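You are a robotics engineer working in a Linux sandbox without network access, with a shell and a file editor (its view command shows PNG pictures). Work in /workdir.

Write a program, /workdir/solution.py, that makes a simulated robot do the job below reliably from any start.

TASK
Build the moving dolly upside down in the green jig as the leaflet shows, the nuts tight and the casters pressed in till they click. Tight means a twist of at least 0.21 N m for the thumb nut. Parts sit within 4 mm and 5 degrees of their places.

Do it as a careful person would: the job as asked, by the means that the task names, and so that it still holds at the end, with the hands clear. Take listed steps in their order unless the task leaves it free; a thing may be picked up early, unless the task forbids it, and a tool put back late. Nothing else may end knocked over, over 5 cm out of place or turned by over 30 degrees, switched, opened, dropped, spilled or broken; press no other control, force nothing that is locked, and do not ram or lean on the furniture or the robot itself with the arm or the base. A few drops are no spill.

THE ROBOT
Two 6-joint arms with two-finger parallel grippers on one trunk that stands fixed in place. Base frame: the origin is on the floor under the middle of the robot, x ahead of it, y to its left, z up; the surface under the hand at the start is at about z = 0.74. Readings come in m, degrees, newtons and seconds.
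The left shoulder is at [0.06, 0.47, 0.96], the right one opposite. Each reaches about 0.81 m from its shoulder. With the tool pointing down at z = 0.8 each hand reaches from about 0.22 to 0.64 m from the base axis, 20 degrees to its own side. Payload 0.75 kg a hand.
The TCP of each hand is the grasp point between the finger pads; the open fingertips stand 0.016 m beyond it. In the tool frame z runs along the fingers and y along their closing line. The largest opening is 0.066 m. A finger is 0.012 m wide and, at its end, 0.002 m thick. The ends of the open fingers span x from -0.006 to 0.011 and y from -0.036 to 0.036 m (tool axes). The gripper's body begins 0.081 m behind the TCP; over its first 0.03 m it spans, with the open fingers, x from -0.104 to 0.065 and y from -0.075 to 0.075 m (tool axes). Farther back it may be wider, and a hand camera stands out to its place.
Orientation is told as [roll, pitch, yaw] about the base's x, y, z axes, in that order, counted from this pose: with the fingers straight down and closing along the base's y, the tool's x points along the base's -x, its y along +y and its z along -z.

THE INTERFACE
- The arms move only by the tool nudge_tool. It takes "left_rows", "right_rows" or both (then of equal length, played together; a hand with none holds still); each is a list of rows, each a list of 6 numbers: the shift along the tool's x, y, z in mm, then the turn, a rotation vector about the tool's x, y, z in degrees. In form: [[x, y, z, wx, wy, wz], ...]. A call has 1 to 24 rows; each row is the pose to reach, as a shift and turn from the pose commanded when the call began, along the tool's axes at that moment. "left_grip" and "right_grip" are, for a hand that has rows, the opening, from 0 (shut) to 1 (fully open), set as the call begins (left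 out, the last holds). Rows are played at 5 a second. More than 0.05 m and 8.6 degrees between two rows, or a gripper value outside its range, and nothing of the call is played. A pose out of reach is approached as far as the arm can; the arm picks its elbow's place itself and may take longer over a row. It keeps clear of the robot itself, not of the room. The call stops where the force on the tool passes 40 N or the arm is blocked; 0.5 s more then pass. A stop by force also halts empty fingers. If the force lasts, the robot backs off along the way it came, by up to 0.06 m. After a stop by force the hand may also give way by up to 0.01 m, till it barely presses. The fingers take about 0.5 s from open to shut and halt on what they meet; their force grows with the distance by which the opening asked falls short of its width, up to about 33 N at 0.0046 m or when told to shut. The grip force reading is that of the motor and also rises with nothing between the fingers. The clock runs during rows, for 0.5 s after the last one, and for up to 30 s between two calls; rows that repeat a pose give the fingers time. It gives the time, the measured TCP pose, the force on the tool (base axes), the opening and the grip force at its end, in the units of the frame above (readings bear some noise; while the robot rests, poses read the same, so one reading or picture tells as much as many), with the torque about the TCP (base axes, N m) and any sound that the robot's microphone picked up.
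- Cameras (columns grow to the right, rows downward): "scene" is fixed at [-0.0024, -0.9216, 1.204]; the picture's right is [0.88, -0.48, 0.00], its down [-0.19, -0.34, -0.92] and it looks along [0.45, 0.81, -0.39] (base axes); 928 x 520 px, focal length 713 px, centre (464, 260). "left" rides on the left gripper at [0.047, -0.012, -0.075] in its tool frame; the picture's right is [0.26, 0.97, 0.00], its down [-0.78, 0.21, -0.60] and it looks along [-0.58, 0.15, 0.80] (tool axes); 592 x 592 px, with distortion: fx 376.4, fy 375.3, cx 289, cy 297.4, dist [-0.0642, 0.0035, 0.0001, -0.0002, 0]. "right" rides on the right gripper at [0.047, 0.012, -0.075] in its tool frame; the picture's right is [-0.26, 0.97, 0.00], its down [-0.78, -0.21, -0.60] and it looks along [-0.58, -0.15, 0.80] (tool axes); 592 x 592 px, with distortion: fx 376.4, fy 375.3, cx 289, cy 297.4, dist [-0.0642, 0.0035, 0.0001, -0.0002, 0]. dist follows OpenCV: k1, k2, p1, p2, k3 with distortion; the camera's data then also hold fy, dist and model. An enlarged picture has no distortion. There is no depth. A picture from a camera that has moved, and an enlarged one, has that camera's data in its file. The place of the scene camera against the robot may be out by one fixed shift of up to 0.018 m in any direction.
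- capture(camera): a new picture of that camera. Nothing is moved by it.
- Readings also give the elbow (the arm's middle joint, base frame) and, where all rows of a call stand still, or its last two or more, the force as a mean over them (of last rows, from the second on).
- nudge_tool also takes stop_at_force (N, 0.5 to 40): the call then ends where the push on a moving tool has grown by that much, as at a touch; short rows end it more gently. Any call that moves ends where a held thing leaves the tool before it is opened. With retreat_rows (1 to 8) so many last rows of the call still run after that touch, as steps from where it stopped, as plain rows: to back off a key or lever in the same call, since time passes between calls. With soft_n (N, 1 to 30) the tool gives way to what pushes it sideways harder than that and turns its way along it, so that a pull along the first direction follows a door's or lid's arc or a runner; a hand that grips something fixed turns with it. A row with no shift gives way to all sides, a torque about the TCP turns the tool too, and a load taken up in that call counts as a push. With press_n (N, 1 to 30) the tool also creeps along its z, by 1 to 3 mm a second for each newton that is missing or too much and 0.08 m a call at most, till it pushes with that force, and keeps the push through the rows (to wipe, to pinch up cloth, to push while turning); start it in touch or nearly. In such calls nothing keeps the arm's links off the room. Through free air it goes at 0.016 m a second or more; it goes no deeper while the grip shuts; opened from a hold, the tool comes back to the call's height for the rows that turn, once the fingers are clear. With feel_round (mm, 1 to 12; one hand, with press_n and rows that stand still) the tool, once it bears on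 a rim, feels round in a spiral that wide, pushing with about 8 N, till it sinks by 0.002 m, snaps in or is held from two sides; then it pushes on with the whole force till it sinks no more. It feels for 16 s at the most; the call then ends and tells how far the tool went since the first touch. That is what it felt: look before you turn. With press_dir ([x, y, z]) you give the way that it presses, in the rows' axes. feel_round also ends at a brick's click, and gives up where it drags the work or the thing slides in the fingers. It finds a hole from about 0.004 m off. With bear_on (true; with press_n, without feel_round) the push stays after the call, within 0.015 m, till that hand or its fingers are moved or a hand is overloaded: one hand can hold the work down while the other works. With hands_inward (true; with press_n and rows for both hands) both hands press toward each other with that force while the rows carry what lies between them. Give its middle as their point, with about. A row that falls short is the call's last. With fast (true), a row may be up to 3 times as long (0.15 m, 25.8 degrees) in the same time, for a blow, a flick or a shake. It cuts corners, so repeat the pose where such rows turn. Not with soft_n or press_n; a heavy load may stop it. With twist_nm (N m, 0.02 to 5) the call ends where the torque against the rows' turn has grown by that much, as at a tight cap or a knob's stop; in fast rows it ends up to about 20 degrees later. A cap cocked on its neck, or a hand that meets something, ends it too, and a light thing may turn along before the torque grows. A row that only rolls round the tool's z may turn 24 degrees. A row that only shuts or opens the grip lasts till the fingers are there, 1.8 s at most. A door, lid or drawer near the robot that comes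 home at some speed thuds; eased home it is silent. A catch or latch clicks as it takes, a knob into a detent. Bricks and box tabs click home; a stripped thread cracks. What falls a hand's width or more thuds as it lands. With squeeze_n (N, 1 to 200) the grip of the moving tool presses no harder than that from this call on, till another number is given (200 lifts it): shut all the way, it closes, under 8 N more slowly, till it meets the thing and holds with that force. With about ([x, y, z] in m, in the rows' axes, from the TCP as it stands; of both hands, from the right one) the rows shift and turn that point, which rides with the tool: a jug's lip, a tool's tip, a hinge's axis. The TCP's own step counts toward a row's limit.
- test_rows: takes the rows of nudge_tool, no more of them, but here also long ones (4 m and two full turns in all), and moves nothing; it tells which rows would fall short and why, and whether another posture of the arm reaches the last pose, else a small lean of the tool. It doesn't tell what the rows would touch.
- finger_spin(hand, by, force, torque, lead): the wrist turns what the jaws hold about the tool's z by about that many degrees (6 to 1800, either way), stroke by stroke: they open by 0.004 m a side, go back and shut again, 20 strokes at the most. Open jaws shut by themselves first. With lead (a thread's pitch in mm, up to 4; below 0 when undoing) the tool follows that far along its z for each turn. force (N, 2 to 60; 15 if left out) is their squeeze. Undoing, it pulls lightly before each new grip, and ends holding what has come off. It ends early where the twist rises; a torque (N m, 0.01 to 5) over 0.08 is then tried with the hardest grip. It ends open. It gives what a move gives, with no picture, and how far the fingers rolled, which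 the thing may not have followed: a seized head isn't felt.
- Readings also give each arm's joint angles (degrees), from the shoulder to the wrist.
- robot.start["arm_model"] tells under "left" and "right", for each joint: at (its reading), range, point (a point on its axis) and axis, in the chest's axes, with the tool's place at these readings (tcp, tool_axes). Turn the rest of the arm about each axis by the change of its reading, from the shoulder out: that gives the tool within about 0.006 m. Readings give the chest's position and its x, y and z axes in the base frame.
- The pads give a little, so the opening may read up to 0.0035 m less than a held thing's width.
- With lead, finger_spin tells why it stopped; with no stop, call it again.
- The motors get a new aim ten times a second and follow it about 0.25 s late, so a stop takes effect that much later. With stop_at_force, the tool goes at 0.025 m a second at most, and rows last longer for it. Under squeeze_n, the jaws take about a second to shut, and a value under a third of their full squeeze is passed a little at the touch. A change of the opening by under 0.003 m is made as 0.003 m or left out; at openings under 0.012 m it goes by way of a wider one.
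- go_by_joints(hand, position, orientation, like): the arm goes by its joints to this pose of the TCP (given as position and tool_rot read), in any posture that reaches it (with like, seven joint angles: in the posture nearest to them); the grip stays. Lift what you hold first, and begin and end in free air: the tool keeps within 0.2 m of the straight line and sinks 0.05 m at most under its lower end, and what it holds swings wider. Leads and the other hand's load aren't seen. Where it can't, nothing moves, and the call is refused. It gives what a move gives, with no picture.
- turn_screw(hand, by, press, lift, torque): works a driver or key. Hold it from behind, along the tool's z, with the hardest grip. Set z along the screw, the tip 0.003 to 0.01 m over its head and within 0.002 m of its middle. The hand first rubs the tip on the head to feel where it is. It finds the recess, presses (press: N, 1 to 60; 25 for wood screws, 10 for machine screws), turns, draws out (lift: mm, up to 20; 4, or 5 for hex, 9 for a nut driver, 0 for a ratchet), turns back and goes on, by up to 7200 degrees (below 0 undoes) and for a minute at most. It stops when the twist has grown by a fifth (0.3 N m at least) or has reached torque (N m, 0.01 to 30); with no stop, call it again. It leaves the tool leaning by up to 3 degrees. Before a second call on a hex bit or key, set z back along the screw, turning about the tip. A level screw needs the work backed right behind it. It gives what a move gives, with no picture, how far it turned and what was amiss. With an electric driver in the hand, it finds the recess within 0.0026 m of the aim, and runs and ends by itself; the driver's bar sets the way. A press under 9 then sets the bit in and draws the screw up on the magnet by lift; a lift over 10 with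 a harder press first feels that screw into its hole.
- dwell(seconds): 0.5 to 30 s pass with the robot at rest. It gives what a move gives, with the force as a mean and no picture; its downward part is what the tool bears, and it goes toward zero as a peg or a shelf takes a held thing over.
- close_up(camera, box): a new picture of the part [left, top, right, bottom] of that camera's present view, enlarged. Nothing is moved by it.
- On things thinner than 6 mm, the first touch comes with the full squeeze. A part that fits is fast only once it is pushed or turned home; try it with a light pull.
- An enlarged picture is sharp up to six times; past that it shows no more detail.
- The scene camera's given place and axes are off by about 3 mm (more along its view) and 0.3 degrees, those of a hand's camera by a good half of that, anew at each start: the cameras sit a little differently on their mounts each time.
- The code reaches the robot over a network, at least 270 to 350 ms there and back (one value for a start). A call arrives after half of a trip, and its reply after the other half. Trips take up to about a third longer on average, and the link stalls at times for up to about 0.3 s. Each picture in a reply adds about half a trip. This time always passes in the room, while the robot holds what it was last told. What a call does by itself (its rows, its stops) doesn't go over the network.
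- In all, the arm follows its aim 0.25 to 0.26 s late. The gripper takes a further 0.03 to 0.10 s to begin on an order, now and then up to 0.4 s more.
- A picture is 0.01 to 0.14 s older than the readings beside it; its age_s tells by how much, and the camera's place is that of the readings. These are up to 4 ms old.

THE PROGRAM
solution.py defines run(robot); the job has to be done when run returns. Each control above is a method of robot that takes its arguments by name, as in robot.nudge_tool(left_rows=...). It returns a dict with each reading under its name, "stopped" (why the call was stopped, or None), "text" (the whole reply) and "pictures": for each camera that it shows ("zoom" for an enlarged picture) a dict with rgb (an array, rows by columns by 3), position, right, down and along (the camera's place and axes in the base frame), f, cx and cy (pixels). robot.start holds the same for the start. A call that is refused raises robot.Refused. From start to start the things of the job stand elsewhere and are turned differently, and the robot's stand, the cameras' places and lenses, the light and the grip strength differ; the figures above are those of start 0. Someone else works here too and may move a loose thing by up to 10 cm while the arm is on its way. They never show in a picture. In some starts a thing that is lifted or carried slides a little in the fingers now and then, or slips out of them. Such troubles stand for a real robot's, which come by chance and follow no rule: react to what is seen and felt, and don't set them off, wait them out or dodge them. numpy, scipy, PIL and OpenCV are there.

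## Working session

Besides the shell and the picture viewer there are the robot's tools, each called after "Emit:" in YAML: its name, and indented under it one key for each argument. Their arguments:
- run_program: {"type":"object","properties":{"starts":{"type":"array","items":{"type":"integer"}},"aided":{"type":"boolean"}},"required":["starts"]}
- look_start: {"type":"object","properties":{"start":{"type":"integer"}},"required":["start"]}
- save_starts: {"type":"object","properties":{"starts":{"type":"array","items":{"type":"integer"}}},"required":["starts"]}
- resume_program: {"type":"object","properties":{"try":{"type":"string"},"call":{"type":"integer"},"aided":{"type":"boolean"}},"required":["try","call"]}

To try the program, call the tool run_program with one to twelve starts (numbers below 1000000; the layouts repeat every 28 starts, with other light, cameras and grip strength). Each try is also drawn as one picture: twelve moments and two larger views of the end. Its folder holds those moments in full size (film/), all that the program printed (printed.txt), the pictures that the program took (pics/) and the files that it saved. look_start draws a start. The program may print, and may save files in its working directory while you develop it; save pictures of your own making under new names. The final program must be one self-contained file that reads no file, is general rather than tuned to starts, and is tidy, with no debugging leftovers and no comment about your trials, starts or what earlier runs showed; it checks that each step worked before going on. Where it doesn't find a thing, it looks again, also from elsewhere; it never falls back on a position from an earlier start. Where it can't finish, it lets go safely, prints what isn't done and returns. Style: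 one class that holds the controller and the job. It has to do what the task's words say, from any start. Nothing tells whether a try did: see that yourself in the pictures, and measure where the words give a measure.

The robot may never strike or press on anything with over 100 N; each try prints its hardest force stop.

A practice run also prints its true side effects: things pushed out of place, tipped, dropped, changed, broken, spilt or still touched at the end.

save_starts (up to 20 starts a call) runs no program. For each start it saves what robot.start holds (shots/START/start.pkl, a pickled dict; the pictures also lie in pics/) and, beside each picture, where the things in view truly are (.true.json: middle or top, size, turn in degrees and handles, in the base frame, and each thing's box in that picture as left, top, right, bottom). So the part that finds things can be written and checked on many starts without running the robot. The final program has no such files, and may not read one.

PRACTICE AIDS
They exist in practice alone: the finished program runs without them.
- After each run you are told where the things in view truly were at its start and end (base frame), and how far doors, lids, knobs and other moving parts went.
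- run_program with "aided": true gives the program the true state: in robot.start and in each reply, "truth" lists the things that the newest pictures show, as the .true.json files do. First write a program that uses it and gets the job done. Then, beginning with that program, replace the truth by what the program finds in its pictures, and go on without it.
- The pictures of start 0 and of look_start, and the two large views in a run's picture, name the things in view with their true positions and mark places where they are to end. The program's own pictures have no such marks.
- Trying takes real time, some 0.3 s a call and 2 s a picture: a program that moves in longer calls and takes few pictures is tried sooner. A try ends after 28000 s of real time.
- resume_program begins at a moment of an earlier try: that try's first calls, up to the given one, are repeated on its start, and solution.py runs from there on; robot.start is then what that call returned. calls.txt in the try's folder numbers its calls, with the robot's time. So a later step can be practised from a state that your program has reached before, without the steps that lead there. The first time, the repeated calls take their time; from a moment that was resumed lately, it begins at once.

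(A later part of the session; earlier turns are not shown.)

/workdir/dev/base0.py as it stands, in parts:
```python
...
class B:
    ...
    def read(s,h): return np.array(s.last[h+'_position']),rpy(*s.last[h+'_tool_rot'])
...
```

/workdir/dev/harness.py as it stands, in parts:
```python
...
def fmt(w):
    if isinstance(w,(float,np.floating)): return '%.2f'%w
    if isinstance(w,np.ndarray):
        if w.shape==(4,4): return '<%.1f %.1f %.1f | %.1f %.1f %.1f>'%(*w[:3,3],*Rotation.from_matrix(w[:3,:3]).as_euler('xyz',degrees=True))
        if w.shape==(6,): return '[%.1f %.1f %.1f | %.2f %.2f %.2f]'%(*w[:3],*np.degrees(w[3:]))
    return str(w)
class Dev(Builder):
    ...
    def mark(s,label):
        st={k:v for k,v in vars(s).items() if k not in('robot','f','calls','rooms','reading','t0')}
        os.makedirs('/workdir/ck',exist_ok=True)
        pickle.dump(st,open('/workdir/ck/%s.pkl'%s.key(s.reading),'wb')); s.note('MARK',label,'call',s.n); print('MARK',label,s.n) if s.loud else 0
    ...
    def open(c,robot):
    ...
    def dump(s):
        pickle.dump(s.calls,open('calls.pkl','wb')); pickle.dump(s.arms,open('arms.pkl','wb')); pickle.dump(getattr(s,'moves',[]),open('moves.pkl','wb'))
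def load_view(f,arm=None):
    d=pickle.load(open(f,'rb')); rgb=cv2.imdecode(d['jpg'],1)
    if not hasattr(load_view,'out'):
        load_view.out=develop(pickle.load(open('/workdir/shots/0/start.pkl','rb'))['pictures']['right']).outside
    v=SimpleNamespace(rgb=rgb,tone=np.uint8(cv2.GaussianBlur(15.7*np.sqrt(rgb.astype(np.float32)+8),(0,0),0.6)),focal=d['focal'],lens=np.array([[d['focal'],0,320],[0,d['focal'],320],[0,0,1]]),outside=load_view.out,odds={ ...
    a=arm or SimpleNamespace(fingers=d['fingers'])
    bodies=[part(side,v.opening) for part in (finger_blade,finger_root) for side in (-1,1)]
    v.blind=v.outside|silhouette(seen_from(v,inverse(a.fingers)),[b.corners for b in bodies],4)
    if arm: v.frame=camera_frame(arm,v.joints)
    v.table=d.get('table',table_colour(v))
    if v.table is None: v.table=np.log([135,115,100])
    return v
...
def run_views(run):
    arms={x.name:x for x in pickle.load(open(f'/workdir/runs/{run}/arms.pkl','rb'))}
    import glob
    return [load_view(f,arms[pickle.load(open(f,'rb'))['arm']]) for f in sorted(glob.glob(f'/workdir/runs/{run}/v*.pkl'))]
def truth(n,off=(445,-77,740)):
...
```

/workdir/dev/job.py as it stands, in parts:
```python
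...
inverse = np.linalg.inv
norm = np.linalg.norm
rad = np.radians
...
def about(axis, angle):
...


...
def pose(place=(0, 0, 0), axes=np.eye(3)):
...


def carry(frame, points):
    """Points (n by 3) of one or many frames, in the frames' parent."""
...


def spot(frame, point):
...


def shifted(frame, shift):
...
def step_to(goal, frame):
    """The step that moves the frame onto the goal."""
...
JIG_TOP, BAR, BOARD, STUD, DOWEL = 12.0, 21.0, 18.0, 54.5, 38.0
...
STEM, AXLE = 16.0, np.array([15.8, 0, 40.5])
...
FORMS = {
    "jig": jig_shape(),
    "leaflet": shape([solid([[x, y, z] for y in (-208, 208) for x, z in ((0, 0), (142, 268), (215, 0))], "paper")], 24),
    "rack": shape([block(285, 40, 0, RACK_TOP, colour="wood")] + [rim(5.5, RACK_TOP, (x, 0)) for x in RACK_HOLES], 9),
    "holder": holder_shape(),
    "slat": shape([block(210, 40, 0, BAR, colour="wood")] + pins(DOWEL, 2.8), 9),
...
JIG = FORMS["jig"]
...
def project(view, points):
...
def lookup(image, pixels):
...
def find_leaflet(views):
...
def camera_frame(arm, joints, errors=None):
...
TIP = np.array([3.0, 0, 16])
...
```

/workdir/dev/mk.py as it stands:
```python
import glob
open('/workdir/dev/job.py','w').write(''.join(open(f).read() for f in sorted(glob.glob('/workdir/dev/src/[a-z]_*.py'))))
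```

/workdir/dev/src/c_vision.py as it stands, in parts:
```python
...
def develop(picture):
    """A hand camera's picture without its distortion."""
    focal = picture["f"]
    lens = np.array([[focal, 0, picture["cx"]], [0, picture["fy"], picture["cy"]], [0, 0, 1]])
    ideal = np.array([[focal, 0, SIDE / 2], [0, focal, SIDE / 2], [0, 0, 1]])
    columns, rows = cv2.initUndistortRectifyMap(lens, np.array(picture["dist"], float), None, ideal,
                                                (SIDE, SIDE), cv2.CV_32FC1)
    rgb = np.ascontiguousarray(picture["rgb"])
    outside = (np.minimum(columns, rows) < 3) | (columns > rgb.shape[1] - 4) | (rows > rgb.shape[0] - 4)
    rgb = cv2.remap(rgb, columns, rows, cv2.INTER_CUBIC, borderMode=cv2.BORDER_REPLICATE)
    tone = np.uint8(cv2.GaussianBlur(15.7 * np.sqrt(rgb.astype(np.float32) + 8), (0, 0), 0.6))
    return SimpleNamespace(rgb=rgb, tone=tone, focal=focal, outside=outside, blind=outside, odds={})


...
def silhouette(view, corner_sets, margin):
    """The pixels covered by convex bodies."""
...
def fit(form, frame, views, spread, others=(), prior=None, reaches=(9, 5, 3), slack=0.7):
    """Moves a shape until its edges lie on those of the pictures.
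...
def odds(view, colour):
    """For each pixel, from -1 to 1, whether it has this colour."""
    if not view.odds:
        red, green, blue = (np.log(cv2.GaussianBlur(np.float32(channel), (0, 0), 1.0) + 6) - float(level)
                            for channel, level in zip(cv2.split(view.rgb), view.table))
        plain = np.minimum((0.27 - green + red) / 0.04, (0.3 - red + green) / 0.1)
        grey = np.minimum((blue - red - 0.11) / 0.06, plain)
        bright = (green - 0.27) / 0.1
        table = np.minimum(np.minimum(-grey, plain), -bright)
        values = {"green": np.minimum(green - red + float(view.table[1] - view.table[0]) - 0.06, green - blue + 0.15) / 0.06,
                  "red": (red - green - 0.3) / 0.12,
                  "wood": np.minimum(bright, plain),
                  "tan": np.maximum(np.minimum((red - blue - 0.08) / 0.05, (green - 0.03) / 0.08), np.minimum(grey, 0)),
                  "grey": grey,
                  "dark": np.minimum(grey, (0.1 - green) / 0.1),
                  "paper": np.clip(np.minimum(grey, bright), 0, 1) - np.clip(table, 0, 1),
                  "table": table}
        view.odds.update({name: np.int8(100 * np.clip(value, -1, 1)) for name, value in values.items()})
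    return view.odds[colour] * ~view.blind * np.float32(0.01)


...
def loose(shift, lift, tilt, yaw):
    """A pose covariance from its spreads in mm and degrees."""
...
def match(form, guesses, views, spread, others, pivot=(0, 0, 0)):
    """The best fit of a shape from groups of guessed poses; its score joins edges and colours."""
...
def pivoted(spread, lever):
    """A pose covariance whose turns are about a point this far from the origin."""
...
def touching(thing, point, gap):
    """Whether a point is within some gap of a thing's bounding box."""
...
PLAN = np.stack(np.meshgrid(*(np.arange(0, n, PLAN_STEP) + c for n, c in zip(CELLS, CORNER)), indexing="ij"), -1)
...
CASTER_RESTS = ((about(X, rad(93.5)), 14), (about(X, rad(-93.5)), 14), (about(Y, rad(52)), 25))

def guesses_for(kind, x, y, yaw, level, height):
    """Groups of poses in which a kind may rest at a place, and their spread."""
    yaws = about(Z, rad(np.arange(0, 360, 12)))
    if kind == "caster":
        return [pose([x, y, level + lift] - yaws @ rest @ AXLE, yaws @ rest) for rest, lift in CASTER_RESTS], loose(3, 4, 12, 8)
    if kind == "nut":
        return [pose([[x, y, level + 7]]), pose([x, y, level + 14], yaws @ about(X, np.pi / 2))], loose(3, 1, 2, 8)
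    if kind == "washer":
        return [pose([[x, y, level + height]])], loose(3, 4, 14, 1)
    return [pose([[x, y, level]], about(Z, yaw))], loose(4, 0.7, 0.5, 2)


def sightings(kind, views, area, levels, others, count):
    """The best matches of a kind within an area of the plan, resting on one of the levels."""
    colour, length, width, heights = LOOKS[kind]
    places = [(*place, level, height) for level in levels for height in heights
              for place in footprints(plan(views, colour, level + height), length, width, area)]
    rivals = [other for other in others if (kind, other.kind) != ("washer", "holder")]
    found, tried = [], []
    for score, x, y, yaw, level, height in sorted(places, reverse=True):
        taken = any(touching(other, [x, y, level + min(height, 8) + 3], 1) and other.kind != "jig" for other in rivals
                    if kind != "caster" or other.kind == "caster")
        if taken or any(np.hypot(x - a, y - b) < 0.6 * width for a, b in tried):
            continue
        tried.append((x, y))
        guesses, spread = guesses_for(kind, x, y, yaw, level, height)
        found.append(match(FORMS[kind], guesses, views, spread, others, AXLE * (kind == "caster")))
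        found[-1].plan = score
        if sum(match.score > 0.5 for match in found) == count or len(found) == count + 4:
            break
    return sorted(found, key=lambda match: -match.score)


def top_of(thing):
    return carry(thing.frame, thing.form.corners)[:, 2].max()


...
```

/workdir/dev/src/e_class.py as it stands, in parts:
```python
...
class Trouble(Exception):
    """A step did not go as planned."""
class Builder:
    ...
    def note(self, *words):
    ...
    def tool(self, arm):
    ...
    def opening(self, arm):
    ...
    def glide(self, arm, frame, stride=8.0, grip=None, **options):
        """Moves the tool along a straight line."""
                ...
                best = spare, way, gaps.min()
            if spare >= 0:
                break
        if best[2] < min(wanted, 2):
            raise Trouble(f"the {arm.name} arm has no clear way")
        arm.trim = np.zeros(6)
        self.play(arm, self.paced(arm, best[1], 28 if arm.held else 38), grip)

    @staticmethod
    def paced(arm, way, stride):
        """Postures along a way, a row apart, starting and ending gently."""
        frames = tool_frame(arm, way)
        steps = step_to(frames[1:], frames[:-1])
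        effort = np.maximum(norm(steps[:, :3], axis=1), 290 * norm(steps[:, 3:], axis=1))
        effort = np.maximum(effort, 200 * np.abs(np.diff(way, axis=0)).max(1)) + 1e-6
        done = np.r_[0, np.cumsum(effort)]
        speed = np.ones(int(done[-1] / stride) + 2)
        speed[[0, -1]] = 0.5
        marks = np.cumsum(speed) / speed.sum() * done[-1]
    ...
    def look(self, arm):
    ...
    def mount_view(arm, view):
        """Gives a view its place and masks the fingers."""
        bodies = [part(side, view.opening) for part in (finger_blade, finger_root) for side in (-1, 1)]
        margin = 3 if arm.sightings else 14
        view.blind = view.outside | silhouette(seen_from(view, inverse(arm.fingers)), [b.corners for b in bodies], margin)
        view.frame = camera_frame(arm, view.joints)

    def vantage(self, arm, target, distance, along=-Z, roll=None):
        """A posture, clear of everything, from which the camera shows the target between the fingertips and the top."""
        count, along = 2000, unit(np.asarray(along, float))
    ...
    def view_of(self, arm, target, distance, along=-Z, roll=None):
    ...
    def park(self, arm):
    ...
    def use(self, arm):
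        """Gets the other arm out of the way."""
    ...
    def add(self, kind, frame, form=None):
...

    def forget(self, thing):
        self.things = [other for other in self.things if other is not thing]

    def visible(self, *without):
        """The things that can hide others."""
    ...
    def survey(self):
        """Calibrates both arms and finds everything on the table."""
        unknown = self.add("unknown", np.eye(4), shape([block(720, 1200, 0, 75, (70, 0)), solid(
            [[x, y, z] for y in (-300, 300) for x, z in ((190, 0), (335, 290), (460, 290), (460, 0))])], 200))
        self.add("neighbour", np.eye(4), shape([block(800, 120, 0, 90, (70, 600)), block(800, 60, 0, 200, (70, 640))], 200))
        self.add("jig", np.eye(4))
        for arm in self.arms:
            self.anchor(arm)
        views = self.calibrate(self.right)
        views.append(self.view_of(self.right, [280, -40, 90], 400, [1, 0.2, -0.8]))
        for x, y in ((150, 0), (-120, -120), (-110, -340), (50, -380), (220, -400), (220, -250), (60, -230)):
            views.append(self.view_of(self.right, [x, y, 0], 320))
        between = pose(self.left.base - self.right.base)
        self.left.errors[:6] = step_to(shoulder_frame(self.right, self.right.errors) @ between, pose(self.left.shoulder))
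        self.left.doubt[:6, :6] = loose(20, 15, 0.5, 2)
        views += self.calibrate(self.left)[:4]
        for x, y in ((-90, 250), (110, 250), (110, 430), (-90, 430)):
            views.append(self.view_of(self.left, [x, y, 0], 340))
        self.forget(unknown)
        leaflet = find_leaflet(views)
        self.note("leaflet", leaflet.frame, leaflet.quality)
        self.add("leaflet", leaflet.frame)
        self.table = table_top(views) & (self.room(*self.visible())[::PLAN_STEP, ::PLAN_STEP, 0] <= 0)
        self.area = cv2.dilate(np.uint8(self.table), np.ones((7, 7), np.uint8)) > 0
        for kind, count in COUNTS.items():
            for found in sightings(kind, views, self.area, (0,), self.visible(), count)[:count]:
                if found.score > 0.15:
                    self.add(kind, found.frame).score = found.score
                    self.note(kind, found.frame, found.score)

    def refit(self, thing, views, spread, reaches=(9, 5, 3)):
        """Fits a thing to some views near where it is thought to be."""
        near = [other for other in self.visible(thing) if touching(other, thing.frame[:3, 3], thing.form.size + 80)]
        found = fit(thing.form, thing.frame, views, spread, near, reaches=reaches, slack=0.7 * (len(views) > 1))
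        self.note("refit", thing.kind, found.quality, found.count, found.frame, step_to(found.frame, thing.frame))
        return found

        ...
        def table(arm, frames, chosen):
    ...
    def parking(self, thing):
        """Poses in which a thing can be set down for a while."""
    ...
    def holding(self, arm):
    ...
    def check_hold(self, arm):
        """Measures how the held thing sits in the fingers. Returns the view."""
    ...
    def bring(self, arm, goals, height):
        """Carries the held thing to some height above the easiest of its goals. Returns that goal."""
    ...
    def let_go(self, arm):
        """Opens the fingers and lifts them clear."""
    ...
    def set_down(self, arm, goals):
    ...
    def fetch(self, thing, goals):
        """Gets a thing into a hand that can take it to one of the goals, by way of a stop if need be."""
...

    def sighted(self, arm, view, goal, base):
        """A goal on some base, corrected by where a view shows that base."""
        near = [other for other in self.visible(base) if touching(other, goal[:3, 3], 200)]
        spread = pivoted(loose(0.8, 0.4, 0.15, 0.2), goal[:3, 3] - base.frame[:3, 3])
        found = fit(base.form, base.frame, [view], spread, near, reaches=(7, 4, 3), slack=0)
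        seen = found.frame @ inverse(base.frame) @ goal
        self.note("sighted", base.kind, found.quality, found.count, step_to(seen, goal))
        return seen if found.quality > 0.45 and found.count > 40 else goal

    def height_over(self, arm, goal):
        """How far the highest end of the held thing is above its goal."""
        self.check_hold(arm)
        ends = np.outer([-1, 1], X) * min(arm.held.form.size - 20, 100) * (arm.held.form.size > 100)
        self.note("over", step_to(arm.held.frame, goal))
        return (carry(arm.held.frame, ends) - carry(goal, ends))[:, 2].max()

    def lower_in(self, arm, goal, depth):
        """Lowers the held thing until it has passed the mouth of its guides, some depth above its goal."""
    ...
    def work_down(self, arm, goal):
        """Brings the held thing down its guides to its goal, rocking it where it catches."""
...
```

View /workdir/m.png

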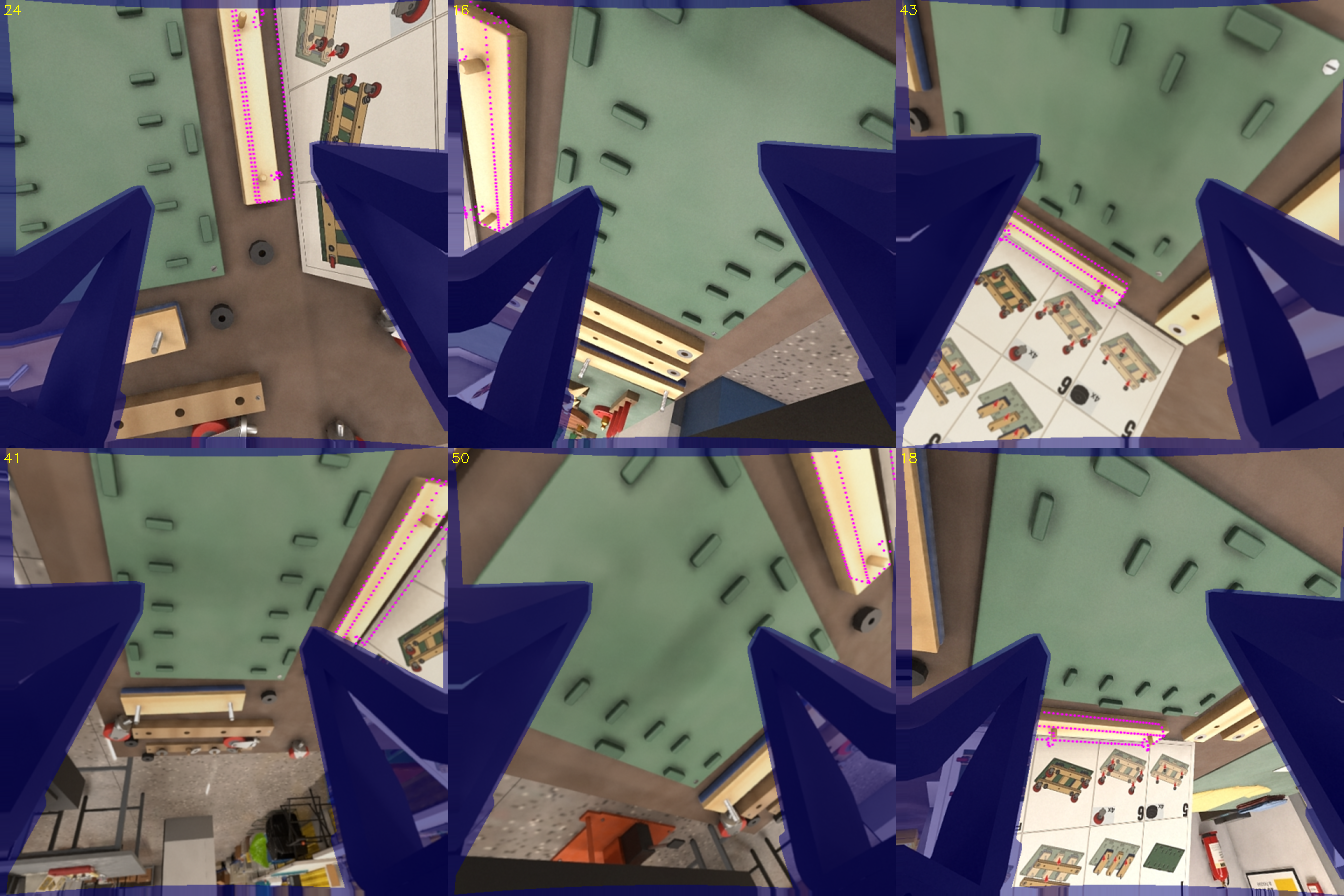

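```bash
cd /workdir && ls runs | tr '\n' ' '; cat > /tmp/a.py <<'E'
import sys,glob; sys.path.insert(0,'/workdir/dev')
from harness import *
for run in [os.path.basename(r) for r in sorted(glob.glob('runs/011_*')+glob.glob('runs/021_*')+glob.glob('runs/018_*'))]:
    if not os.path.exists(f'runs/{run}/arms.pkl'): continue
    n=int(run.split('start')[1]); V=run_views(run); T=truth(n)
    s=[t for t in T if t.name=='middle slat']
    if not s: continue
    s=s[0]; P=np.array([[s.p[0]+a,s.p[1]+b,21] for a in (-10,0,10) for b in range(-60,61,10)])
    L=find_leaflet(V).frame; Q=carry(L,np.array([[142*h/268,y,h] for h in (8,14,20,40) for y in range(-180,181,10)]))
    out=[]
    for pts in (P,Q):
        c=[]
        for v in V:
            px=project(v,pts); ok=(np.abs(px-320)<300).all(1)&~lookup(v.blind,px)&((pts-v.frame[:3,3])@v.frame[:3,2]>30)
            if ok.sum()>15:
                rgb=np.percentile(lookup(v.rgb,px[ok]),60,axis=0); l=np.log(rgb+6)-v.table; c.append((*rgb,l[0]-l[2],l[1]))
        c=np.array(c); out.append('rgb %s r-b %.2f..%.2f g %.2f..%.2f'%(np.median(c[:,:3],0).round(),c[:,3].min(),c[:,3].max(),c[:,4].min(),c[:,4].max()))
    print(run,fmt(L),*out,sep=' | ')
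E
python3 /tmp/a.py
```

```text
002_start0 003_start1 004_start5 005_start1 005_start2 005_start3 006_start1 006_start6 007_start1 007_start2 007_start3 007_start6 008_start1 009_start1 009_start2 009_start3 010_start0 010_start7 011_start0 011_start1 011_start10 011_start11 011_start12 011_start2 011_start3 011_start4 011_start5 011_start6 011_start8 011_start9 012_start1 012_start2 013_start1 014_start1 015_start1 016_start1 017_start1 018_start1 018_start2 018_start4 019_start1 020_start1 021_start1 021_start4 021_start5 011_start0 | <240.9 47.7 0.7 | -0.0 -0.1 -3.1> | rgb [254. 244. 197.] r-b -0.20..0.04 g 0.54..0.98 | rgb [241. 239. 229.] r-b -0.29..-0.20 g 0.53..0.96
011_start1 | <247.0 -15.2 0.4 | 0.1 0.2 -0.8> | rgb [237. 209. 169.] r-b -0.02..0.15 g 0.60..1.00 | rgb [203. 195. 190.] r-b -0.20..-0.17 g 0.47..0.92
011_start10 | <243.8 -31.3 0.3 | 0.3 0.6 -2.5> | rgb [239. 207. 156.] r-b 0.02..0.17 g 0.67..0.93 | rgb [226. 218. 210.] r-b -0.25..-0.18 g 0.70..0.93
011_start11 | <230.6 -61.6 0.1 | -0.1 0.2 0.4> | rgb [239. 225. 186.] r-b -0.05..0.14 g 0.67..0.99 | rgb [239. 238. 244.] r-b -0.23..-0.18 g 0.74..1.12
011_start12 | <240.9 37.2 0.0 | -0.1 0.4 -3.1> | rgb [253. 230. 182.] r-b -0.27..0.07 g 0.36..0.93 | rgb [247. 235. 222.] r-b -0.39..-0.22 g 0.36..0.97
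011_start2 | <241.7 -31.6 0.4 | 0.2 0.1 1.8> | rgb [236. 230. 188.] r-b -0.19..-0.07 g 0.65..0.89 | rgb [229. 226. 209.] r-b -0.25..-0.20 g 0.53..0.83
011_start3 | <233.5 9.9 0.6 | 0.2 0.5 -4.7> | rgb [244. 235. 189.] r-b -0.32..0.11 g 0.71..0.92 | rgb [244. 227. 212.] r-b -0.38..-0.19 g 0.63..0.97
011_start4 | <235.3 -3.5 0.5 | -0.4 -0.0 -1.8> | rgb [254. 238. 198.] r-b -0.13..0.10 g 0.60..0.90 | rgb [234. 229. 218.] r-b -0.27..-0.19 g 0.61..0.88
011_start5 | <199.9 101.4 -0.2 | 0.7 -0.2 -0.4> | rgb [243. 223. 169.] r-b -0.08..0.06 g 0.64..0.86 | rgb [214. 198. 164.] r-b -0.15..-0.00 g -0.15..0.81
011_start6 | <238.9 -22.3 0.2 | 0.2 0.4 2.6> | rgb [244. 220. 169.] r-b -0.15..0.06 g 0.67..1.05 | rgb [225. 214. 193.] r-b -0.27..-0.20 g 0.63..1.01
011_start8 | <243.0 108.9 0.1 | -0.4 0.2 1.4> | rgb [255. 239. 193.] r-b -0.22..-0.02 g 0.61..0.87 | rgb [234. 215. 200.] r-b -0.25..-0.02 g -0.03..0.81
011_start9 | <237.3 -42.6 0.5 | -0.1 0.1 2.4> | rgb [248. 221. 164.] r-b -0.05..0.10 g 0.68..0.92 | rgb [216. 203. 181.] r-b -0.22..-0.15 g 0.64..0.81
018_start1 | <247.6 -11.7 0.4 | -0.0 0.1 -0.8> | rgb [234. 207. 169.] r-b -0.13..0.14 g 0.23..1.21 | rgb [199. 193. 188.] r-b -0.35..-0.16 g 0.08..1.14
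018_start2 | <243.0 -32.6 0.5 | 0.0 0.0 2.0> | rgb [236. 232. 188.] r-b -0.17..-0.04 g 0.63..0.88 | rgb [226. 219. 202.] r-b -0.25..-0.20 g 0.54..0.83
018_start4 | <235.8 -8.6 0.5 | 0.0 0.2 -1.2> | rgb [255. 240. 197.] r-b -0.15..0.05 g 0.63..0.96 | rgb [245. 240. 225.] r-b -0.27..-0.19 g 0.61..0.94
021_start1 | <248.1 -12.1 0.4 | 0.4 0.3 -0.4> | rgb [238. 209. 168.] r-b -0.06..0.12 g 0.61..0.98 | rgb [202. 195. 189.] r-b -0.21..-0.16 g 0.51..0.91
021_start4 | <236.9 -6.0 0.3 | 0.2 0.1 -1.1> | rgb [254. 231. 193.] r-b -0.13..0.07 g 0.62..0.88 | rgb [233. 231. 216.] r-b -0.27..-0.19 g 0.61..0.82
021_start5 | <229.1 32.0 0.5 | -0.1 -0.0 -0.8> | rgb [237. 217. 172.] r-b -0.08..0.03 g 0.60..0.86 | rgb [217. 202. 182.] r-b -0.34..-0.15 g 0.13..0.81
```

```bash
cd /workdir && python3 - <<'E'
import re
p='dev/src/c_vision.py'; s=open(p).read()
s=s.replace("outside=outside, blind=outside, odds={})","outside=outside, blind=outside, backdrop=False, odds={})")
s=s.replace("return view.odds[colour] * ~view.blind * np.float32(0.01)","return view.odds[colour] * ~(view.blind | view.backdrop) * np.float32(0.01)")
s=s.replace('''def guesses_for(kind, x, y, yaw, level, height):''','''def guesses_for(kind, x, y, yaw, level, height, askew):''')
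s=s.replace('''    if kind == "caster":
        return [pose([x, y, level + lift] - yaws @ rest @ AXLE, yaws @ rest) for rest, lift in CASTER_RESTS], loose(3, 4, 12, 8)
    if kind == "nut":
        return [pose([[x, y, level + 7]]), pose([x, y, level + 14], yaws @ about(X, np.pi / 2))], loose(3, 1, 2, 8)
    if kind == "washer":
        return [pose([[x, y, level + height]])], loose(3, 4, 14, 1)
    return''','''    if kind == "caster":
        return [pose([x, y, level + lift] - yaws @ rest @ AXLE, yaws @ rest) for rest, lift in CASTER_RESTS], loose(3, 4, 12 + 8 * askew, 8)
    if kind == "nut":
        return ([pose([[x, y, level + 7]]), pose([x, y, level + 14], yaws @ about(X, np.pi / 2))],
                loose(3, 1 + 3 * askew, 2 + 15 * askew, 8))
    if kind == "washer":
        return [pose([[x, y, level + height]])], loose(3, 4, 14 + 8 * askew, 1)
    if askew:
        tilts = np.array([about(Y, rad(pitch)) @ about(X, rad(roll)) for pitch in (-12, -6, 0, 6, 12) for roll in (-30, -15, 0, 15, 30)])
        return [pose([x, y, level + height], about(Z, yaw) @ tilts) @ pose(-height * Z)], loose(6, 6, 6, 3)
    return''')
s=s.replace("def sightings(kind, views, area, levels, others, count):","def sightings(kind, views, area, levels, others, count, askew=False):")
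s=s.replace("guesses_for(kind, x, y, yaw, level, height)\n","guesses_for(kind, x, y, yaw, level, height, askew)\n")
s=s.replace("        found[-1].plan = score\n","")
s=s.replace('''def top_of(thing):''','''def joined(things):
    """Several things as one shape, as far as fitting needs it."""
    edges, bodies = [], []
    for thing in things:
        old, axes = thing.form.edges, thing.frame[:3, :3].T
        edges.append(np.c_[carry(thing.frame, old[:, :3]), carry(thing.frame, old[:, 3:6]),
                           old[:, 6:9] @ axes, old[:, 9:12] @ axes, old[:, 12]])
        bodies += [SimpleNamespace(planes=body.planes @ inverse(thing.frame)) for body in thing.form.bodies]
    return SimpleNamespace(edges=np.vstack(edges), bodies=bodies, size=JIG.size)


def top_of(thing):''')
open(p,'w').write(s)

p='dev/src/e_class.py'; s=open(p).read()
s=s.replace('''    @staticmethod
    def mount_view(arm, view):
        """Gives a view its place and masks the fingers."""''','''    def mount_view(self, arm, view):
        """Gives a view its place and masks the fingers and the leaflet."""''')
s=s.replace('''        view.frame = camera_frame(arm, view.joints)

''','''        view.frame = camera_frame(arm, view.joints)
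        view.backdrop = silhouette(view, [carry(thing.frame, thing.form.corners) for thing in self.all("leaflet")], 0)

''')
s=s.replace('''    def forget(self, thing):''','''    def all(self, kind):
        return [thing for thing in self.things if thing.kind == kind]

    def forget(self, thing):''')
s=s.replace('''        self.add("leaflet", leaflet.frame)
''','''        self.add("leaflet", leaflet.frame)
        for view in views:
            self.mount_view(self.left if view.arm == "left" else self.right, view)
''')
s=s.replace('''        self.add("jig", np.eye(4))
''','''        self.add("jig", np.eye(4)).home = np.eye(4)
''')
s=s.replace('''    def refit(self, thing, views''','''    def views_around(self, centre, distance, spread):
        """Three views of a place, by the arm on its side of the table."""
        arm = self.left if centre[1] > 110 else self.right
        self.use(arm)
        views = []
        for k in range(3):
            way = about(Z, 2.1 * k + self.dice.uniform(0, 0.7)) @ X
            target = np.clip(centre + spread * way, [-170, -440, 0], [300, 450, 30])
            views.append(self.view_of(arm, target, distance, 0.35 * way - Z, rad(80 * k - 80)))
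        return views

    def locate(self, kind, centre, others=()):
        """Looks for a thing of a kind, first at a place and then farther and farther from it."""
        long = FORMS[kind].size > 100
        views, best = [], SimpleNamespace(score=0.0)
        for distance, spread, radius in ((280, 40, 130), (320, 130, 260)) if long else ((170, 15, 110), (230, 90, 200), (300, 200, 400)):
            views += self.views_around(centre, distance, spread)
            area = self.area & (norm(PLAN - centre[:2], axis=2) < radius)
            for levels, askew in (((0,), False), ((5, JIG_TOP, 25, 35, 51), True)):
                for found in sightings(kind, views, area, levels, self.visible(), 1, askew)[:1]:
                    self.note("locate", kind, found.score, getattr(found, "frame", None))
                    best = max(best, found, key=lambda match: match.score)
                if best.score > 0.5:
                    return best
            if best.score > 0.42:
                return best
        raise Trouble(f"a {kind} is not to be found")

    def relocate(self, thing):
        self.forget(thing)
        found = self.locate(thing.kind, thing.frame[:3, 3])
        thing.frame, thing.score = found.frame, found.score
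        self.things.append(thing)

    def refit(self, thing, views''')
a=s.index("    def sighted(self"); b=s.index("    def height_over")
s=s[:a]+'''    def offset(self, view, point, *without):
        """The small move by which a view shows the jig and what is built in it displaced, near a point."""
        built = [thing for thing in self.visible(*without) if thing.home is not None and touching(thing, point, 130)]
        near = [thing for thing in self.visible() if not any(thing is other for other in built) and touching(thing, point, 200)]
        found = fit(joined(built), np.eye(4), [view], pivoted(loose(0.8, 0.4, 0.15, 0.2), point), near, reaches=(7, 4, 3), slack=0)
        self.note("offset", found.quality, found.count, step_to(found.frame @ pose(point), pose(point)))
        return found.frame if found.quality > 0.45 and found.count > 40 else np.eye(4)

'''+s[b:]
s+='''
    def withdraw(self, arm):
        """Gets a hand clear after trouble, with what it holds set down."""
        if arm.held and not self.holding(arm):
            arm.held.frame, arm.held = self.tool(arm) @ arm.inside, None
        if arm.held:
            self.glide(arm, shifted(self.tool(arm), 45 * Z), 5)
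            self.check_hold(arm)
            places = self.parking(arm.held)
            self.set_down(arm, places[np.argsort(norm(places[:, :3, 3] - arm.held.frame[:3, 3], axis=1))[:40]])
        elif spot(self.tool(arm), TIP)[2] < 90:
            self.glide(arm, shifted(self.tool(arm), 60 * Z), grip=min(self.opening(arm) + 6, 66))

    def persist(self, step, thing, *arguments):
        """Does a step with a thing; after trouble, finds that thing again and starts over."""
        for attempt in range(7):
            try:
                if attempt:
                    for arm in self.arms:
                        self.withdraw(arm)
                if attempt or thing.score < 0.5:
                    self.relocate(thing)
                return step(thing, *arguments)
            except Trouble as trouble:
                self.note("TROUBLE", trouble)
                last = trouble
        raise last

    def lay(self, bar, goal, depth):
        """Lays a bar into its guides."""
        arm = self.fetch(bar, goal[None])
        goal = self.bring(arm, goal[None], depth + 24)
        seen = self.offset(self.check_hold(arm), goal[:3, 3]) @ goal
        self.lower_in(arm, seen, depth)
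        self.work_down(arm, seen)
        self.let_go(arm)
        view = self.look(arm)
        found = self.refit(bar, [view], loose(2, 1, 1, 1))
        bar.frame = found.frame
        bar.frame = inverse(self.offset(view, goal[:3, 3])) @ found.frame
        miss = step_to(bar.frame, goal)
        self.note("laid", bar.kind, miss)
        if found.quality < 0.42 or norm(miss[:3]) > 3.5 or norm(miss[3:]) > rad(2):
            raise Trouble(f"the {bar.kind} does not lie in its place")
        bar.home = goal
'''
open(p,'w').write(s)
E
sed -i 's/outside=load_view.out,odds={}/outside=load_view.out,backdrop=False,odds={}/' dev/harness.py
python3 dev/mk.py
cat > solution.py <<'E'
import sys; sys.path.insert(0,'/workdir/dev')
from harness import *
def run(robot):
    b,resumed=Dev.open(robot)
    try:
        if not resumed:
            b.survey(); b.park(b.left); b.mark('survey')
        rails=sorted(b.all('rail'),key=lambda t:t.frame[1,3]); boards=sorted(b.all('board'),key=lambda t:(t.home is None,t.frame[1,3]))
        for thing,goal,depth in [(rails[0],pose([0,-100,12]),7.7),(b.all('slat')[0],pose([0,0,12]),7.7),(rails[1],pose([0,100,12]),7.7),
                           (boards[0],pose([78,0,33],about(Z,np.pi/2)),33.5),(boards[1],pose([-78,0,33],about(Z,np.pi/2)),33.5)]:
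            if thing.home is not None: continue
            b.persist(b.lay,thing,goal,depth)
            b.mark('placed '+thing.kind)
        for a in b.arms: b.park(a)
        b.mark('bars')
    except Trouble as e: b.note('TROUBLE',e); print(e)
    finally: b.dump()
E
cp solution.py dev/sol_bars.py; rm -f ck/*
```

```text
(no output)
```

Emit:
run_program:
  starts: [1,2,4,5]

```text
start 1: the program ran to its end; ended at 411 s after 202 calls; force stops 0; side effects: none; picture: runs/022_start1/film.png
truly, at the start (base frame, m): middle slat middle [0.625, -0.126, 0.759], turned -3.0 degrees; carpeted rail middle [0.379, -0.32, 0.767], turned -90.0 degrees; long board middle [0.495, 0.145, 0.749], turned 1.0 degrees; carpeted rail middle [0.514, 0.36, 0.767], turned 51.0 degrees; long board middle [0.473, 0.223, 0.749], turned 2.0 degrees; washer middle [0.36, -0.493, 0.757], turned -90.0 degrees; washer middle [0.42, -0.493, 0.757], turned -90.0 degrees; washer middle [0.48, -0.493, 0.757], turned -90.0 degrees; washer middle [0.524, -0.495, 0.753], turned -90.0 degrees; thumb nut middle [0.63, -0.283, 0.747], turned -17.0 degrees; caster middle [0.545, -0.293, 0.755], turned -92.0 degrees; thumb nut middle [0.429, -0.443, 0.747], turned 120.0 degrees; caster middle [0.284, -0.465, 0.755], turned -34.0 degrees; thumb nut middle [0.62, -0.494, 0.747], turned 113.0 degrees; caster middle [0.622, -0.389, 0.755], turned -4.0 degrees; thumb nut middle [0.533, -0.454, 0.747], turned 163.0 degrees
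truly, at the end (base frame, m): middle slat middle [0.445, -0.078, 0.771], turned -90.0 degrees; carpeted rail middle [0.445, -0.178, 0.779], turned -90.0 degrees; long board middle [0.524, -0.077, 0.783], turned -90.0 degrees; carpeted rail middle [0.446, 0.022, 0.779], turned -90.0 degrees; long board middle [0.368, -0.079, 0.783], turned 90.0 degrees; washer middle [0.36, -0.493, 0.757], turned -90.0 degrees; washer middle [0.42, -0.493, 0.757], turned -90.0 degrees; washer middle [0.48, -0.493, 0.757], turned -90.0 degrees; washer middle [0.524, -0.495, 0.753], turned -90.0 degrees; thumb nut middle [0.63, -0.283, 0.747], turned -17.0 degrees; caster middle [0.545, -0.293, 0.755], turned -92.0 degrees; thumb nut middle [0.429, -0.443, 0.747], turned 120.0 degrees; caster middle [0.284, -0.465, 0.755], turned -34.0 degrees; thumb nut middle [0.62, -0.494, 0.747], turned 113.0 degrees; caster middle [0.622, -0.389, 0.755], turned -4.0 degrees; thumb nut middle [0.533, -0.454, 0.747], turned 163.0 degrees

start 2: the program ran to its end; ended at 732 s after 400 calls; force stops 0; side effects: dolly board0 is still touched; picture: runs/022_start2/film.png
truly, at the start (base frame, m): middle slat middle [0.628, -0.096, 0.759], turned -177.0 degrees; carpeted rail middle [0.387, -0.32, 0.767], turned -83.0 degrees; long board middle [0.419, 0.115, 0.749], turned 179.0 degrees; carpeted rail middle [0.43, 0.383, 0.767], turned -108.0 degrees; long board middle [0.581, 0.245, 0.749], turned -11.0 degrees; washer middle [0.36, -0.493, 0.757], turned -90.0 degrees; washer middle [0.42, -0.491, 0.757], turned -88.0 degrees; washer middle [0.48, -0.493, 0.757], turned -90.0 degrees; washer middle [0.54, -0.493, 0.757], turned -90.0 degrees; thumb nut middle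 [0.625, -0.325, 0.747], turned 60.0 degrees; caster middle [0.292, -0.237, 0.755], turned 155.0 degrees; thumb nut middle [0.636, -0.251, 0.747], turned -74.0 degrees; caster middle [0.278, -0.423, 0.755], turned 162.0 degrees; thumb nut middle [0.529, -0.336, 0.747], turned 64.0 degrees; caster middle [0.594, -0.447, 0.755], turned 49.0 degrees; thumb nut middle [0.713, -0.507, 0.747], turned -4.0 degrees
truly, at the end (base frame, m): middle slat middle [0.446, -0.078, 0.771], turned -90.0 degrees; carpeted rail middle [0.445, -0.178, 0.779], turned -91.0 degrees; long board middle [0.347, 0.264, 0.858], turned 90.0 degrees; carpeted rail middle [0.446, 0.022, 0.779], turned 90.0 degrees; long board middle [0.581, 0.245, 0.749], turned -11.0 degrees; washer middle [0.36, -0.493, 0.757], turned -90.0 degrees; washer middle [0.42, -0.491, 0.757], turned -88.0 degrees; washer middle [0.48, -0.493, 0.757], turned -90.0 degrees; washer middle [0.54, -0.493, 0.757], turned -90.0 degrees; thumb nut middle [0.625, -0.325, 0.747], turned 60.0 degrees; caster middle [0.292, -0.237, 0.755], turned 155.0 degrees; thumb nut middle [0.636, -0.251, 0.747], turned -74.0 degrees; caster middle [0.278, -0.423, 0.755], turned 162.0 degrees; thumb nut middle [0.529, -0.336, 0.747], turned 64.0 degrees; caster middle [0.594, -0.447, 0.755], turned 49.0 degrees; thumb nut middle [0.713, -0.507, 0.747], turned -4.0 degrees
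the board cannot be brought to its place in this grip

start 4: the program ran to its end; ended at 436 s after 209 calls; force stops 0; side effects: none; picture: runs/022_start4/film.png
truly, at the start (base frame, m): middle slat middle [0.616, -0.121, 0.759], turned 3.0 degrees; carpeted rail middle [0.405, -0.309, 0.767], turned 91.0 degrees; long board middle [0.469, 0.149, 0.749], turned 0.0 degrees; carpeted rail middle [0.484, 0.315, 0.767], turned -89.0 degrees; long board middle [0.489, 0.22, 0.749], turned 179.0 degrees; washer middle [0.36, -0.493, 0.757], turned -90.0 degrees; washer middle [0.42, -0.493, 0.757], turned -90.0 degrees; washer middle [0.48, -0.493, 0.757], turned -90.0 degrees; washer middle [0.54, -0.493, 0.757], turned -90.0 degrees; thumb nut middle [0.619, -0.452, 0.747], turned 24.0 degrees; caster middle [0.288, -0.18, 0.755], turned -130.0 degrees; thumb nut middle [0.636, -0.294, 0.747], turned 115.0 degrees; caster middle [0.285, -0.544, 0.753], turned 177.0 degrees; thumb nut middle [0.284, -0.46, 0.747], turned 101.0 degrees; caster middle [0.41, -0.44, 0.755], turned 52.0 degrees; thumb nut middle [0.658, -0.388, 0.747], turned 179.0 degrees
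truly, at the end (base frame, m): middle slat middle [0.446, -0.078, 0.771], turned -90.0 degrees; carpeted rail middle [0.445, -0.177, 0.779], turned 90.0 degrees; long board middle [0.523, -0.077, 0.783], turned -90.0 degrees; carpeted rail middle [0.446, 0.022, 0.779], turned -90.0 degrees; long board middle [0.368, -0.078, 0.783], turned 90.0 degrees; washer middle [0.36, -0.493, 0.757], turned -90.0 degrees; washer middle [0.42, -0.493, 0.757], turned -90.0 degrees; washer middle [0.48, -0.493, 0.757], turned -90.0 degrees; washer middle [0.54, -0.493, 0.757], turned -90.0 degrees; thumb nut middle [0.619, -0.452, 0.747], turned 24.0 degrees; caster middle [0.288, -0.18, 0.755], turned -130.0 degrees; caster middle [0.285, -0.544, 0.753], turned 177.0 degrees; thumb nut middle [0.284, -0.46, 0.747], turned 101.0 degrees; caster middle [0.41, -0.44, 0.755], turned 52.0 degrees; caster middle [0.721, -0.411, 0.755], turned 15.0 degrees; second dolly wheel middle [0.273, -0.519, 0.753], turned to -0.0 degrees (shut 0.0, open 360.0)
truly, parts that move: second dolly wheel turns from 0 (shut) to 360 (open) degrees: -0 at the start, -0 to -0 on the way, -0 at the end

start 5: the program ran to its end; ended at 311 s after 132 calls; force stops 0; side effects: none; picture: runs/022_start5/film.png
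truly, at the start (base frame, m): middle slat middle [0.626, -0.053, 0.759], turned 0.0 degrees; carpeted rail middle [0.406, -0.295, 0.767], turned -86.0 degrees; long board middle [0.483, 0.14, 0.749], turned -2.0 degrees; carpeted rail middle [0.385, 0.303, 0.767], turned 93.0 degrees; long board middle [0.469, 0.221, 0.749], turned 0.0 degrees; washer middle [0.36, -0.493, 0.757], turned -90.0 degrees; washer middle [0.436, -0.494, 0.753], turned -88.0 degrees; washer middle [0.48, -0.493, 0.757], turned -90.0 degrees; washer middle [0.522, -0.498, 0.753], turned -86.0 degrees; thumb nut middle [0.557, -0.289, 0.747], turned -9.0 degrees; caster middle [0.288, -0.375, 0.755], turned -49.0 degrees; thumb nut middle [0.617, -0.218, 0.747], turned -33.0 degrees; caster middle [0.547, -0.439, 0.755], turned -108.0 degrees; thumb nut middle [0.326, -0.53, 0.747], turned -125.0 degrees; caster middle [0.689, -0.492, 0.755], turned -3.0 degrees; thumb nut middle [0.298, -0.451, 0.747], turned 177.0 degrees
truly, at the end (base frame, m): middle slat middle [0.626, -0.053, 0.759], turned 0.0 degrees; carpeted rail middle [0.445, -0.177, 0.779], turned -90.0 degrees; long board middle [0.483, 0.14, 0.749], turned -2.0 degrees; carpeted rail middle [0.385, 0.303, 0.767], turned 93.0 degrees; long board middle [0.469, 0.221, 0.749], turned 0.0 degrees; washer middle [0.36, -0.493, 0.757], turned -90.0 degrees; washer middle [0.436, -0.494, 0.753], turned -88.0 degrees; washer middle [0.48, -0.493, 0.757], turned -90.0 degrees; washer middle [0.522, -0.498, 0.753], turned -86.0 degrees; thumb nut middle [0.557, -0.289, 0.747], turned -9.0 degrees; caster middle [0.288, -0.375, 0.755], turned -49.0 degrees; thumb nut middle [0.617, -0.218, 0.747], turned -33.0 degrees; caster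 middle [0.547, -0.439, 0.755], turned -108.0 degrees; caster middle [0.689, -0.492, 0.755], turned -3.0 degrees; caster middle [0.775, -0.339, 0.755], turned 28.0 degrees; leaflet middle [0.765, -0.044, 0.873], turned -91.0 degrees
truly, parts that move: first dolly wheel turns from 0 (shut) to 360 (open) degrees: -0 at the start, -0 to -0 on the way, -0 at the end; second dolly wheel turns from 0 (shut) to 360 (open) degrees: -0.9 at the start, -0.9 to -0.9 on the way, -0.9 at the end
no arm can take the slat where it has to go
```

```bash
cd /workdir; grep -v -E "jig |adjust|follow|fingers " runs/022_start2/log.txt | sed -n '/MARK survey/,$p' | grep -E "TROUBLE|MARK|plans|fetch|bring|locate|laid|>>" | cut -c1-170 | head -70; grep -E "slat|leaflet|TROUBLE|plans" runs/022_start5/log.txt | cut -c1-150| head -12
```

```text
  63  147.1 c19 MARK survey call 63
  63  147.1 c20 plans [ 0. inf]
  63  147.1 c20 fetch rail right <3.0 0.0 23.0 | 180.0 0.0 180.0> <0.0 -100.0 12.0 | 0.0 0.0 0.0>
  71  160.2 c20 bring 0.03 <0.0 -100.0 12.0 | 0.0 0.0 0.0>
  82  176.6 c20 laid rail [0.1 0.0 0.4 | 0.26 -0.06 -0.47]
  82  176.6 c20 MARK placed rail call 82
  82  176.6 c21 plans [19.49   inf 16.63]
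  82  176.6 c21 fetch slat right <-48.3 2.9 24.7 | 167.3 -19.5 4.3> <-40.0 -220.0 0.0 | 0.0 0.0 0.0>
  90  192.1 c22 bring 0.08 <-40.0 -220.0 0.0 | 0.0 0.0 180.0>
  97  207.2 c22 plans [ 0. inf]
  97  207.2 c22 fetch slat right <-3.0 0.0 23.0 | 180.0 0.0 -0.0> <0.0 0.0 12.0 | 0.0 0.0 0.0>
 105  219.5 c23 bring 0.05 <0.0 0.0 12.0 | 0.0 0.0 180.0>
 128  255.9 c24 laid slat [1.2 0.3 0.1 | 0.34 -0.09 -0.11]
 128  255.9 c24 MARK placed slat call 128
 128  255.9 c24 plans [ inf 0.51]
 128  255.9 c24 fetch rail left <-8.3 0.0 21.0 | 180.0 -20.0 -0.0> <0.0 100.0 12.0 | 0.0 0.0 0.0>
 137  274.4 c25 bring 0.14 <0.0 100.0 12.0 | 0.0 0.0 0.0>
 185  353.6 c26 laid rail [0.4 -0.5 -0.5 | 0.02 0.02 0.31]
 185  353.6 c26 MARK placed rail call 185
 185  353.6 c27 plans [  inf   inf 19.44]
 185  353.6 c27 fetch board left <3.0 3.3 26.7 | -168.0 0.0 180.0> <-140.0 340.0 0.0 | 0.0 0.0 90.0>
 194  371.8 c28 bring 0.22 <-140.0 340.0 0.0 | 0.0 0.0 -90.0>
 200  384.9 c29 plans [  inf 15.92 14.46]
 200  384.9 c29 fetch board left <5.7 0.0 22.2 | 180.0 -10.0 180.0> <-120.0 340.0 0.0 | 0.0 0.0 90.0>
 208  397.1 c29 bring 0.01 <-120.0 340.0 0.0 | 0.0 0.0 -90.0>
 214  406.4 c30 plans [  inf 15.57 14.41]
 214  406.4 c30 fetch board left <5.7 0.0 22.2 | 180.0 -10.0 180.0> <-120.0 340.0 0.0 | 0.0 0.0 90.0>
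 222  418.1 c30 bring 0.00 <-120.0 340.0 0.0 | 0.0 0.0 -90.0>
 228  427.7 c31 plans [  inf 16.2  14.42]
 228  427.7 c31 fetch board left <3.0 0.0 23.0 | 180.0 0.0 180.0> <-100.0 340.0 0.0 | 0.0 0.0 90.0>
 236  439.9 c32 bring 0.01 <-100.0 340.0 0.0 | 0.0 0.0 -90.0>
 242  449.4 c32 TROUBLE the board does not get within reach
 249  465.6 c33 locate board 0.77 <-100.0 340.6 -0.7 | 0.0 0.1 90.0>
 249  465.6 c33 plans [  inf 14.65 14.36]
 249  465.6 c33 fetch board left <-3.0 0.0 23.0 | 180.0 0.0 -0.0> <-100.0 340.0 0.0 | 0.0 0.0 90.0>
 251  469.4 c33 TROUBLE the board is not where it was
 258  485.5 c34 locate board 0.73 <-129.1 330.0 -0.6 | 1.0 0.1 90.4>
 258  485.5 c35 plans [  inf 15.11 14.41]
 258  485.5 c35 fetch board left <0.2 0.0 23.3 | 180.0 10.0 180.0> <-120.0 340.0 0.0 | 0.0 0.0 90.0>
 267  504.3 c36 bring 0.00 <-120.0 340.0 0.0 | 0.0 0.0 90.0>
 273  513.9 c36 plans [  inf 15.41 14.41]
 273  513.9 c36 fetch board left <0.2 0.0 23.3 | 180.0 10.0 180.0> <-120.0 340.0 0.0 | 0.0 0.0 90.0>
 281  525.6 c37 bring 0.00 <-120.0 340.0 0.0 | 0.0 0.0 90.0>
 287  535.2 c38 plans [  inf 15.53 14.41]
 287  535.2 c38 fetch board left <0.2 0.0 23.3 | 180.0 10.0 180.0> <-120.0 340.0 0.0 | 0.0 0.0 90.0>
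 295  547.0 c38 bring 0.00 <-120.0 340.0 0.0 | 0.0 0.0 90.0>
 301  556.5 c39 plans [  inf 15.81 14.43]
 301  556.5 c39 fetch board left <-3.0 0.0 23.0 | 180.0 0.0 -0.0> <-100.0 340.0 0.0 | 0.0 0.0 90.0>
 310  573.6 c39 bring 0.01 <-100.0 340.0 0.0 | 0.0 0.0 90.0>
 316  583.0 c39 TROUBLE the board does not get within reach
 323  598.9 c40 locate board 0.80 <-100.7 341.1 -0.6 | 0.1 0.1 89.5>
 323  598.9 c40 plans [  inf 14.53 14.36]
 323  598.9 c40 fetch board left <-3.0 0.0 23.0 | 180.0 0.0 -0.0> <-100.0 340.0 0.0 | 0.0 0.0 90.0>
 331  611.7 c41 bring 0.00 <-100.0 340.0 0.0 | 0.0 0.0 90.0>
 337  621.1 c42 plans [  inf 16.94 14.36]
 337  621.1 c42 fetch board left <3.0 0.0 23.0 | 180.0 0.0 180.0> <-100.0 340.0 0.0 | 0.0 0.0 90.0>
 346  638.8 c42 bring 0.00 <-100.0 340.0 0.0 | 0.0 0.0 90.0>
 352  648.4 c43 plans [  inf 16.45 14.36]
 352  648.4 c43 fetch board left <3.0 0.0 23.0 | 180.0 0.0 180.0> <-100.0 340.0 0.0 | 0.0 0.0 90.0>
 360  660.4 c43 bring 0.00 <-100.0 340.0 0.0 | 0.0 0.0 90.0>
 366  669.9 c44 plans [  inf 16.37 14.36]
 366  669.9 c44 fetch board left <3.0 0.0 23.0 | 180.0 0.0 180.0> <-100.0 340.0 0.0 | 0.0 0.0 90.0>
 374  681.5 c44 bring 0.00 <-100.0 340.0 0.0 | 0.0 0.0 90.0>
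 380  691.1 c45 TROUBLE the board does not get within reach
 387  704.9 c46 locate board 0.76 <-99.3 339.1 -0.5 | -0.3 0.2 89.8>
 387  704.9 c46 plans [  inf 14.26 14.36]
 387  704.9 c46 fetch board left <-40.3 -1.3 23.5 | 170.7 49.6 172.9> <78.0 0.0 33.0 | 0.0 0.0 90.0>
 396  724.1 c47 bring inf <78.0 0.0 33.0 | 0.0 0.0 90.0>
 396  724.1 c47 TROUBLE the board cannot be brought to its place in this grip
 398  727.7 c47 bring inf <-100.0 340.0 0.0 | 0.0 0.0 90.0>
  62  134.4 c10 leaflet <228.5 32.4 0.3 | -0.0 0.2 -0.8> 0.74
  62  134.4 c14 slat <181.4 24.6 -0.3 | -0.2 -0.1 89.7> 0.71
  63  147.2 c17 plans [ 0. inf]
  86  184.5 c19 plans [inf inf]
  86  184.5 c19 TROUBLE no arm can take the slat where it has to go
  93  203.7 c20 locate slat 0.77 <181.5 24.7 -0.3 | -0.3 -0.3 89.8>
  93  203.7 c21 plans [inf inf]
  93  203.7 c21 TROUBLE no arm can take the slat where it has to go
 101  225.2 c22 locate slat 0.76 <181.6 24.6 -0.3 | -0.3 -0.2 89.8>
 101  225.2 c23 plans [inf inf]
 101  225.2 c23 TROUBLE no arm can take the slat where it has to go
 108  245.9 c24 locate slat 0.77 <181.5 24.7 -0.1 | -0.3 -0.0 89.7>
```

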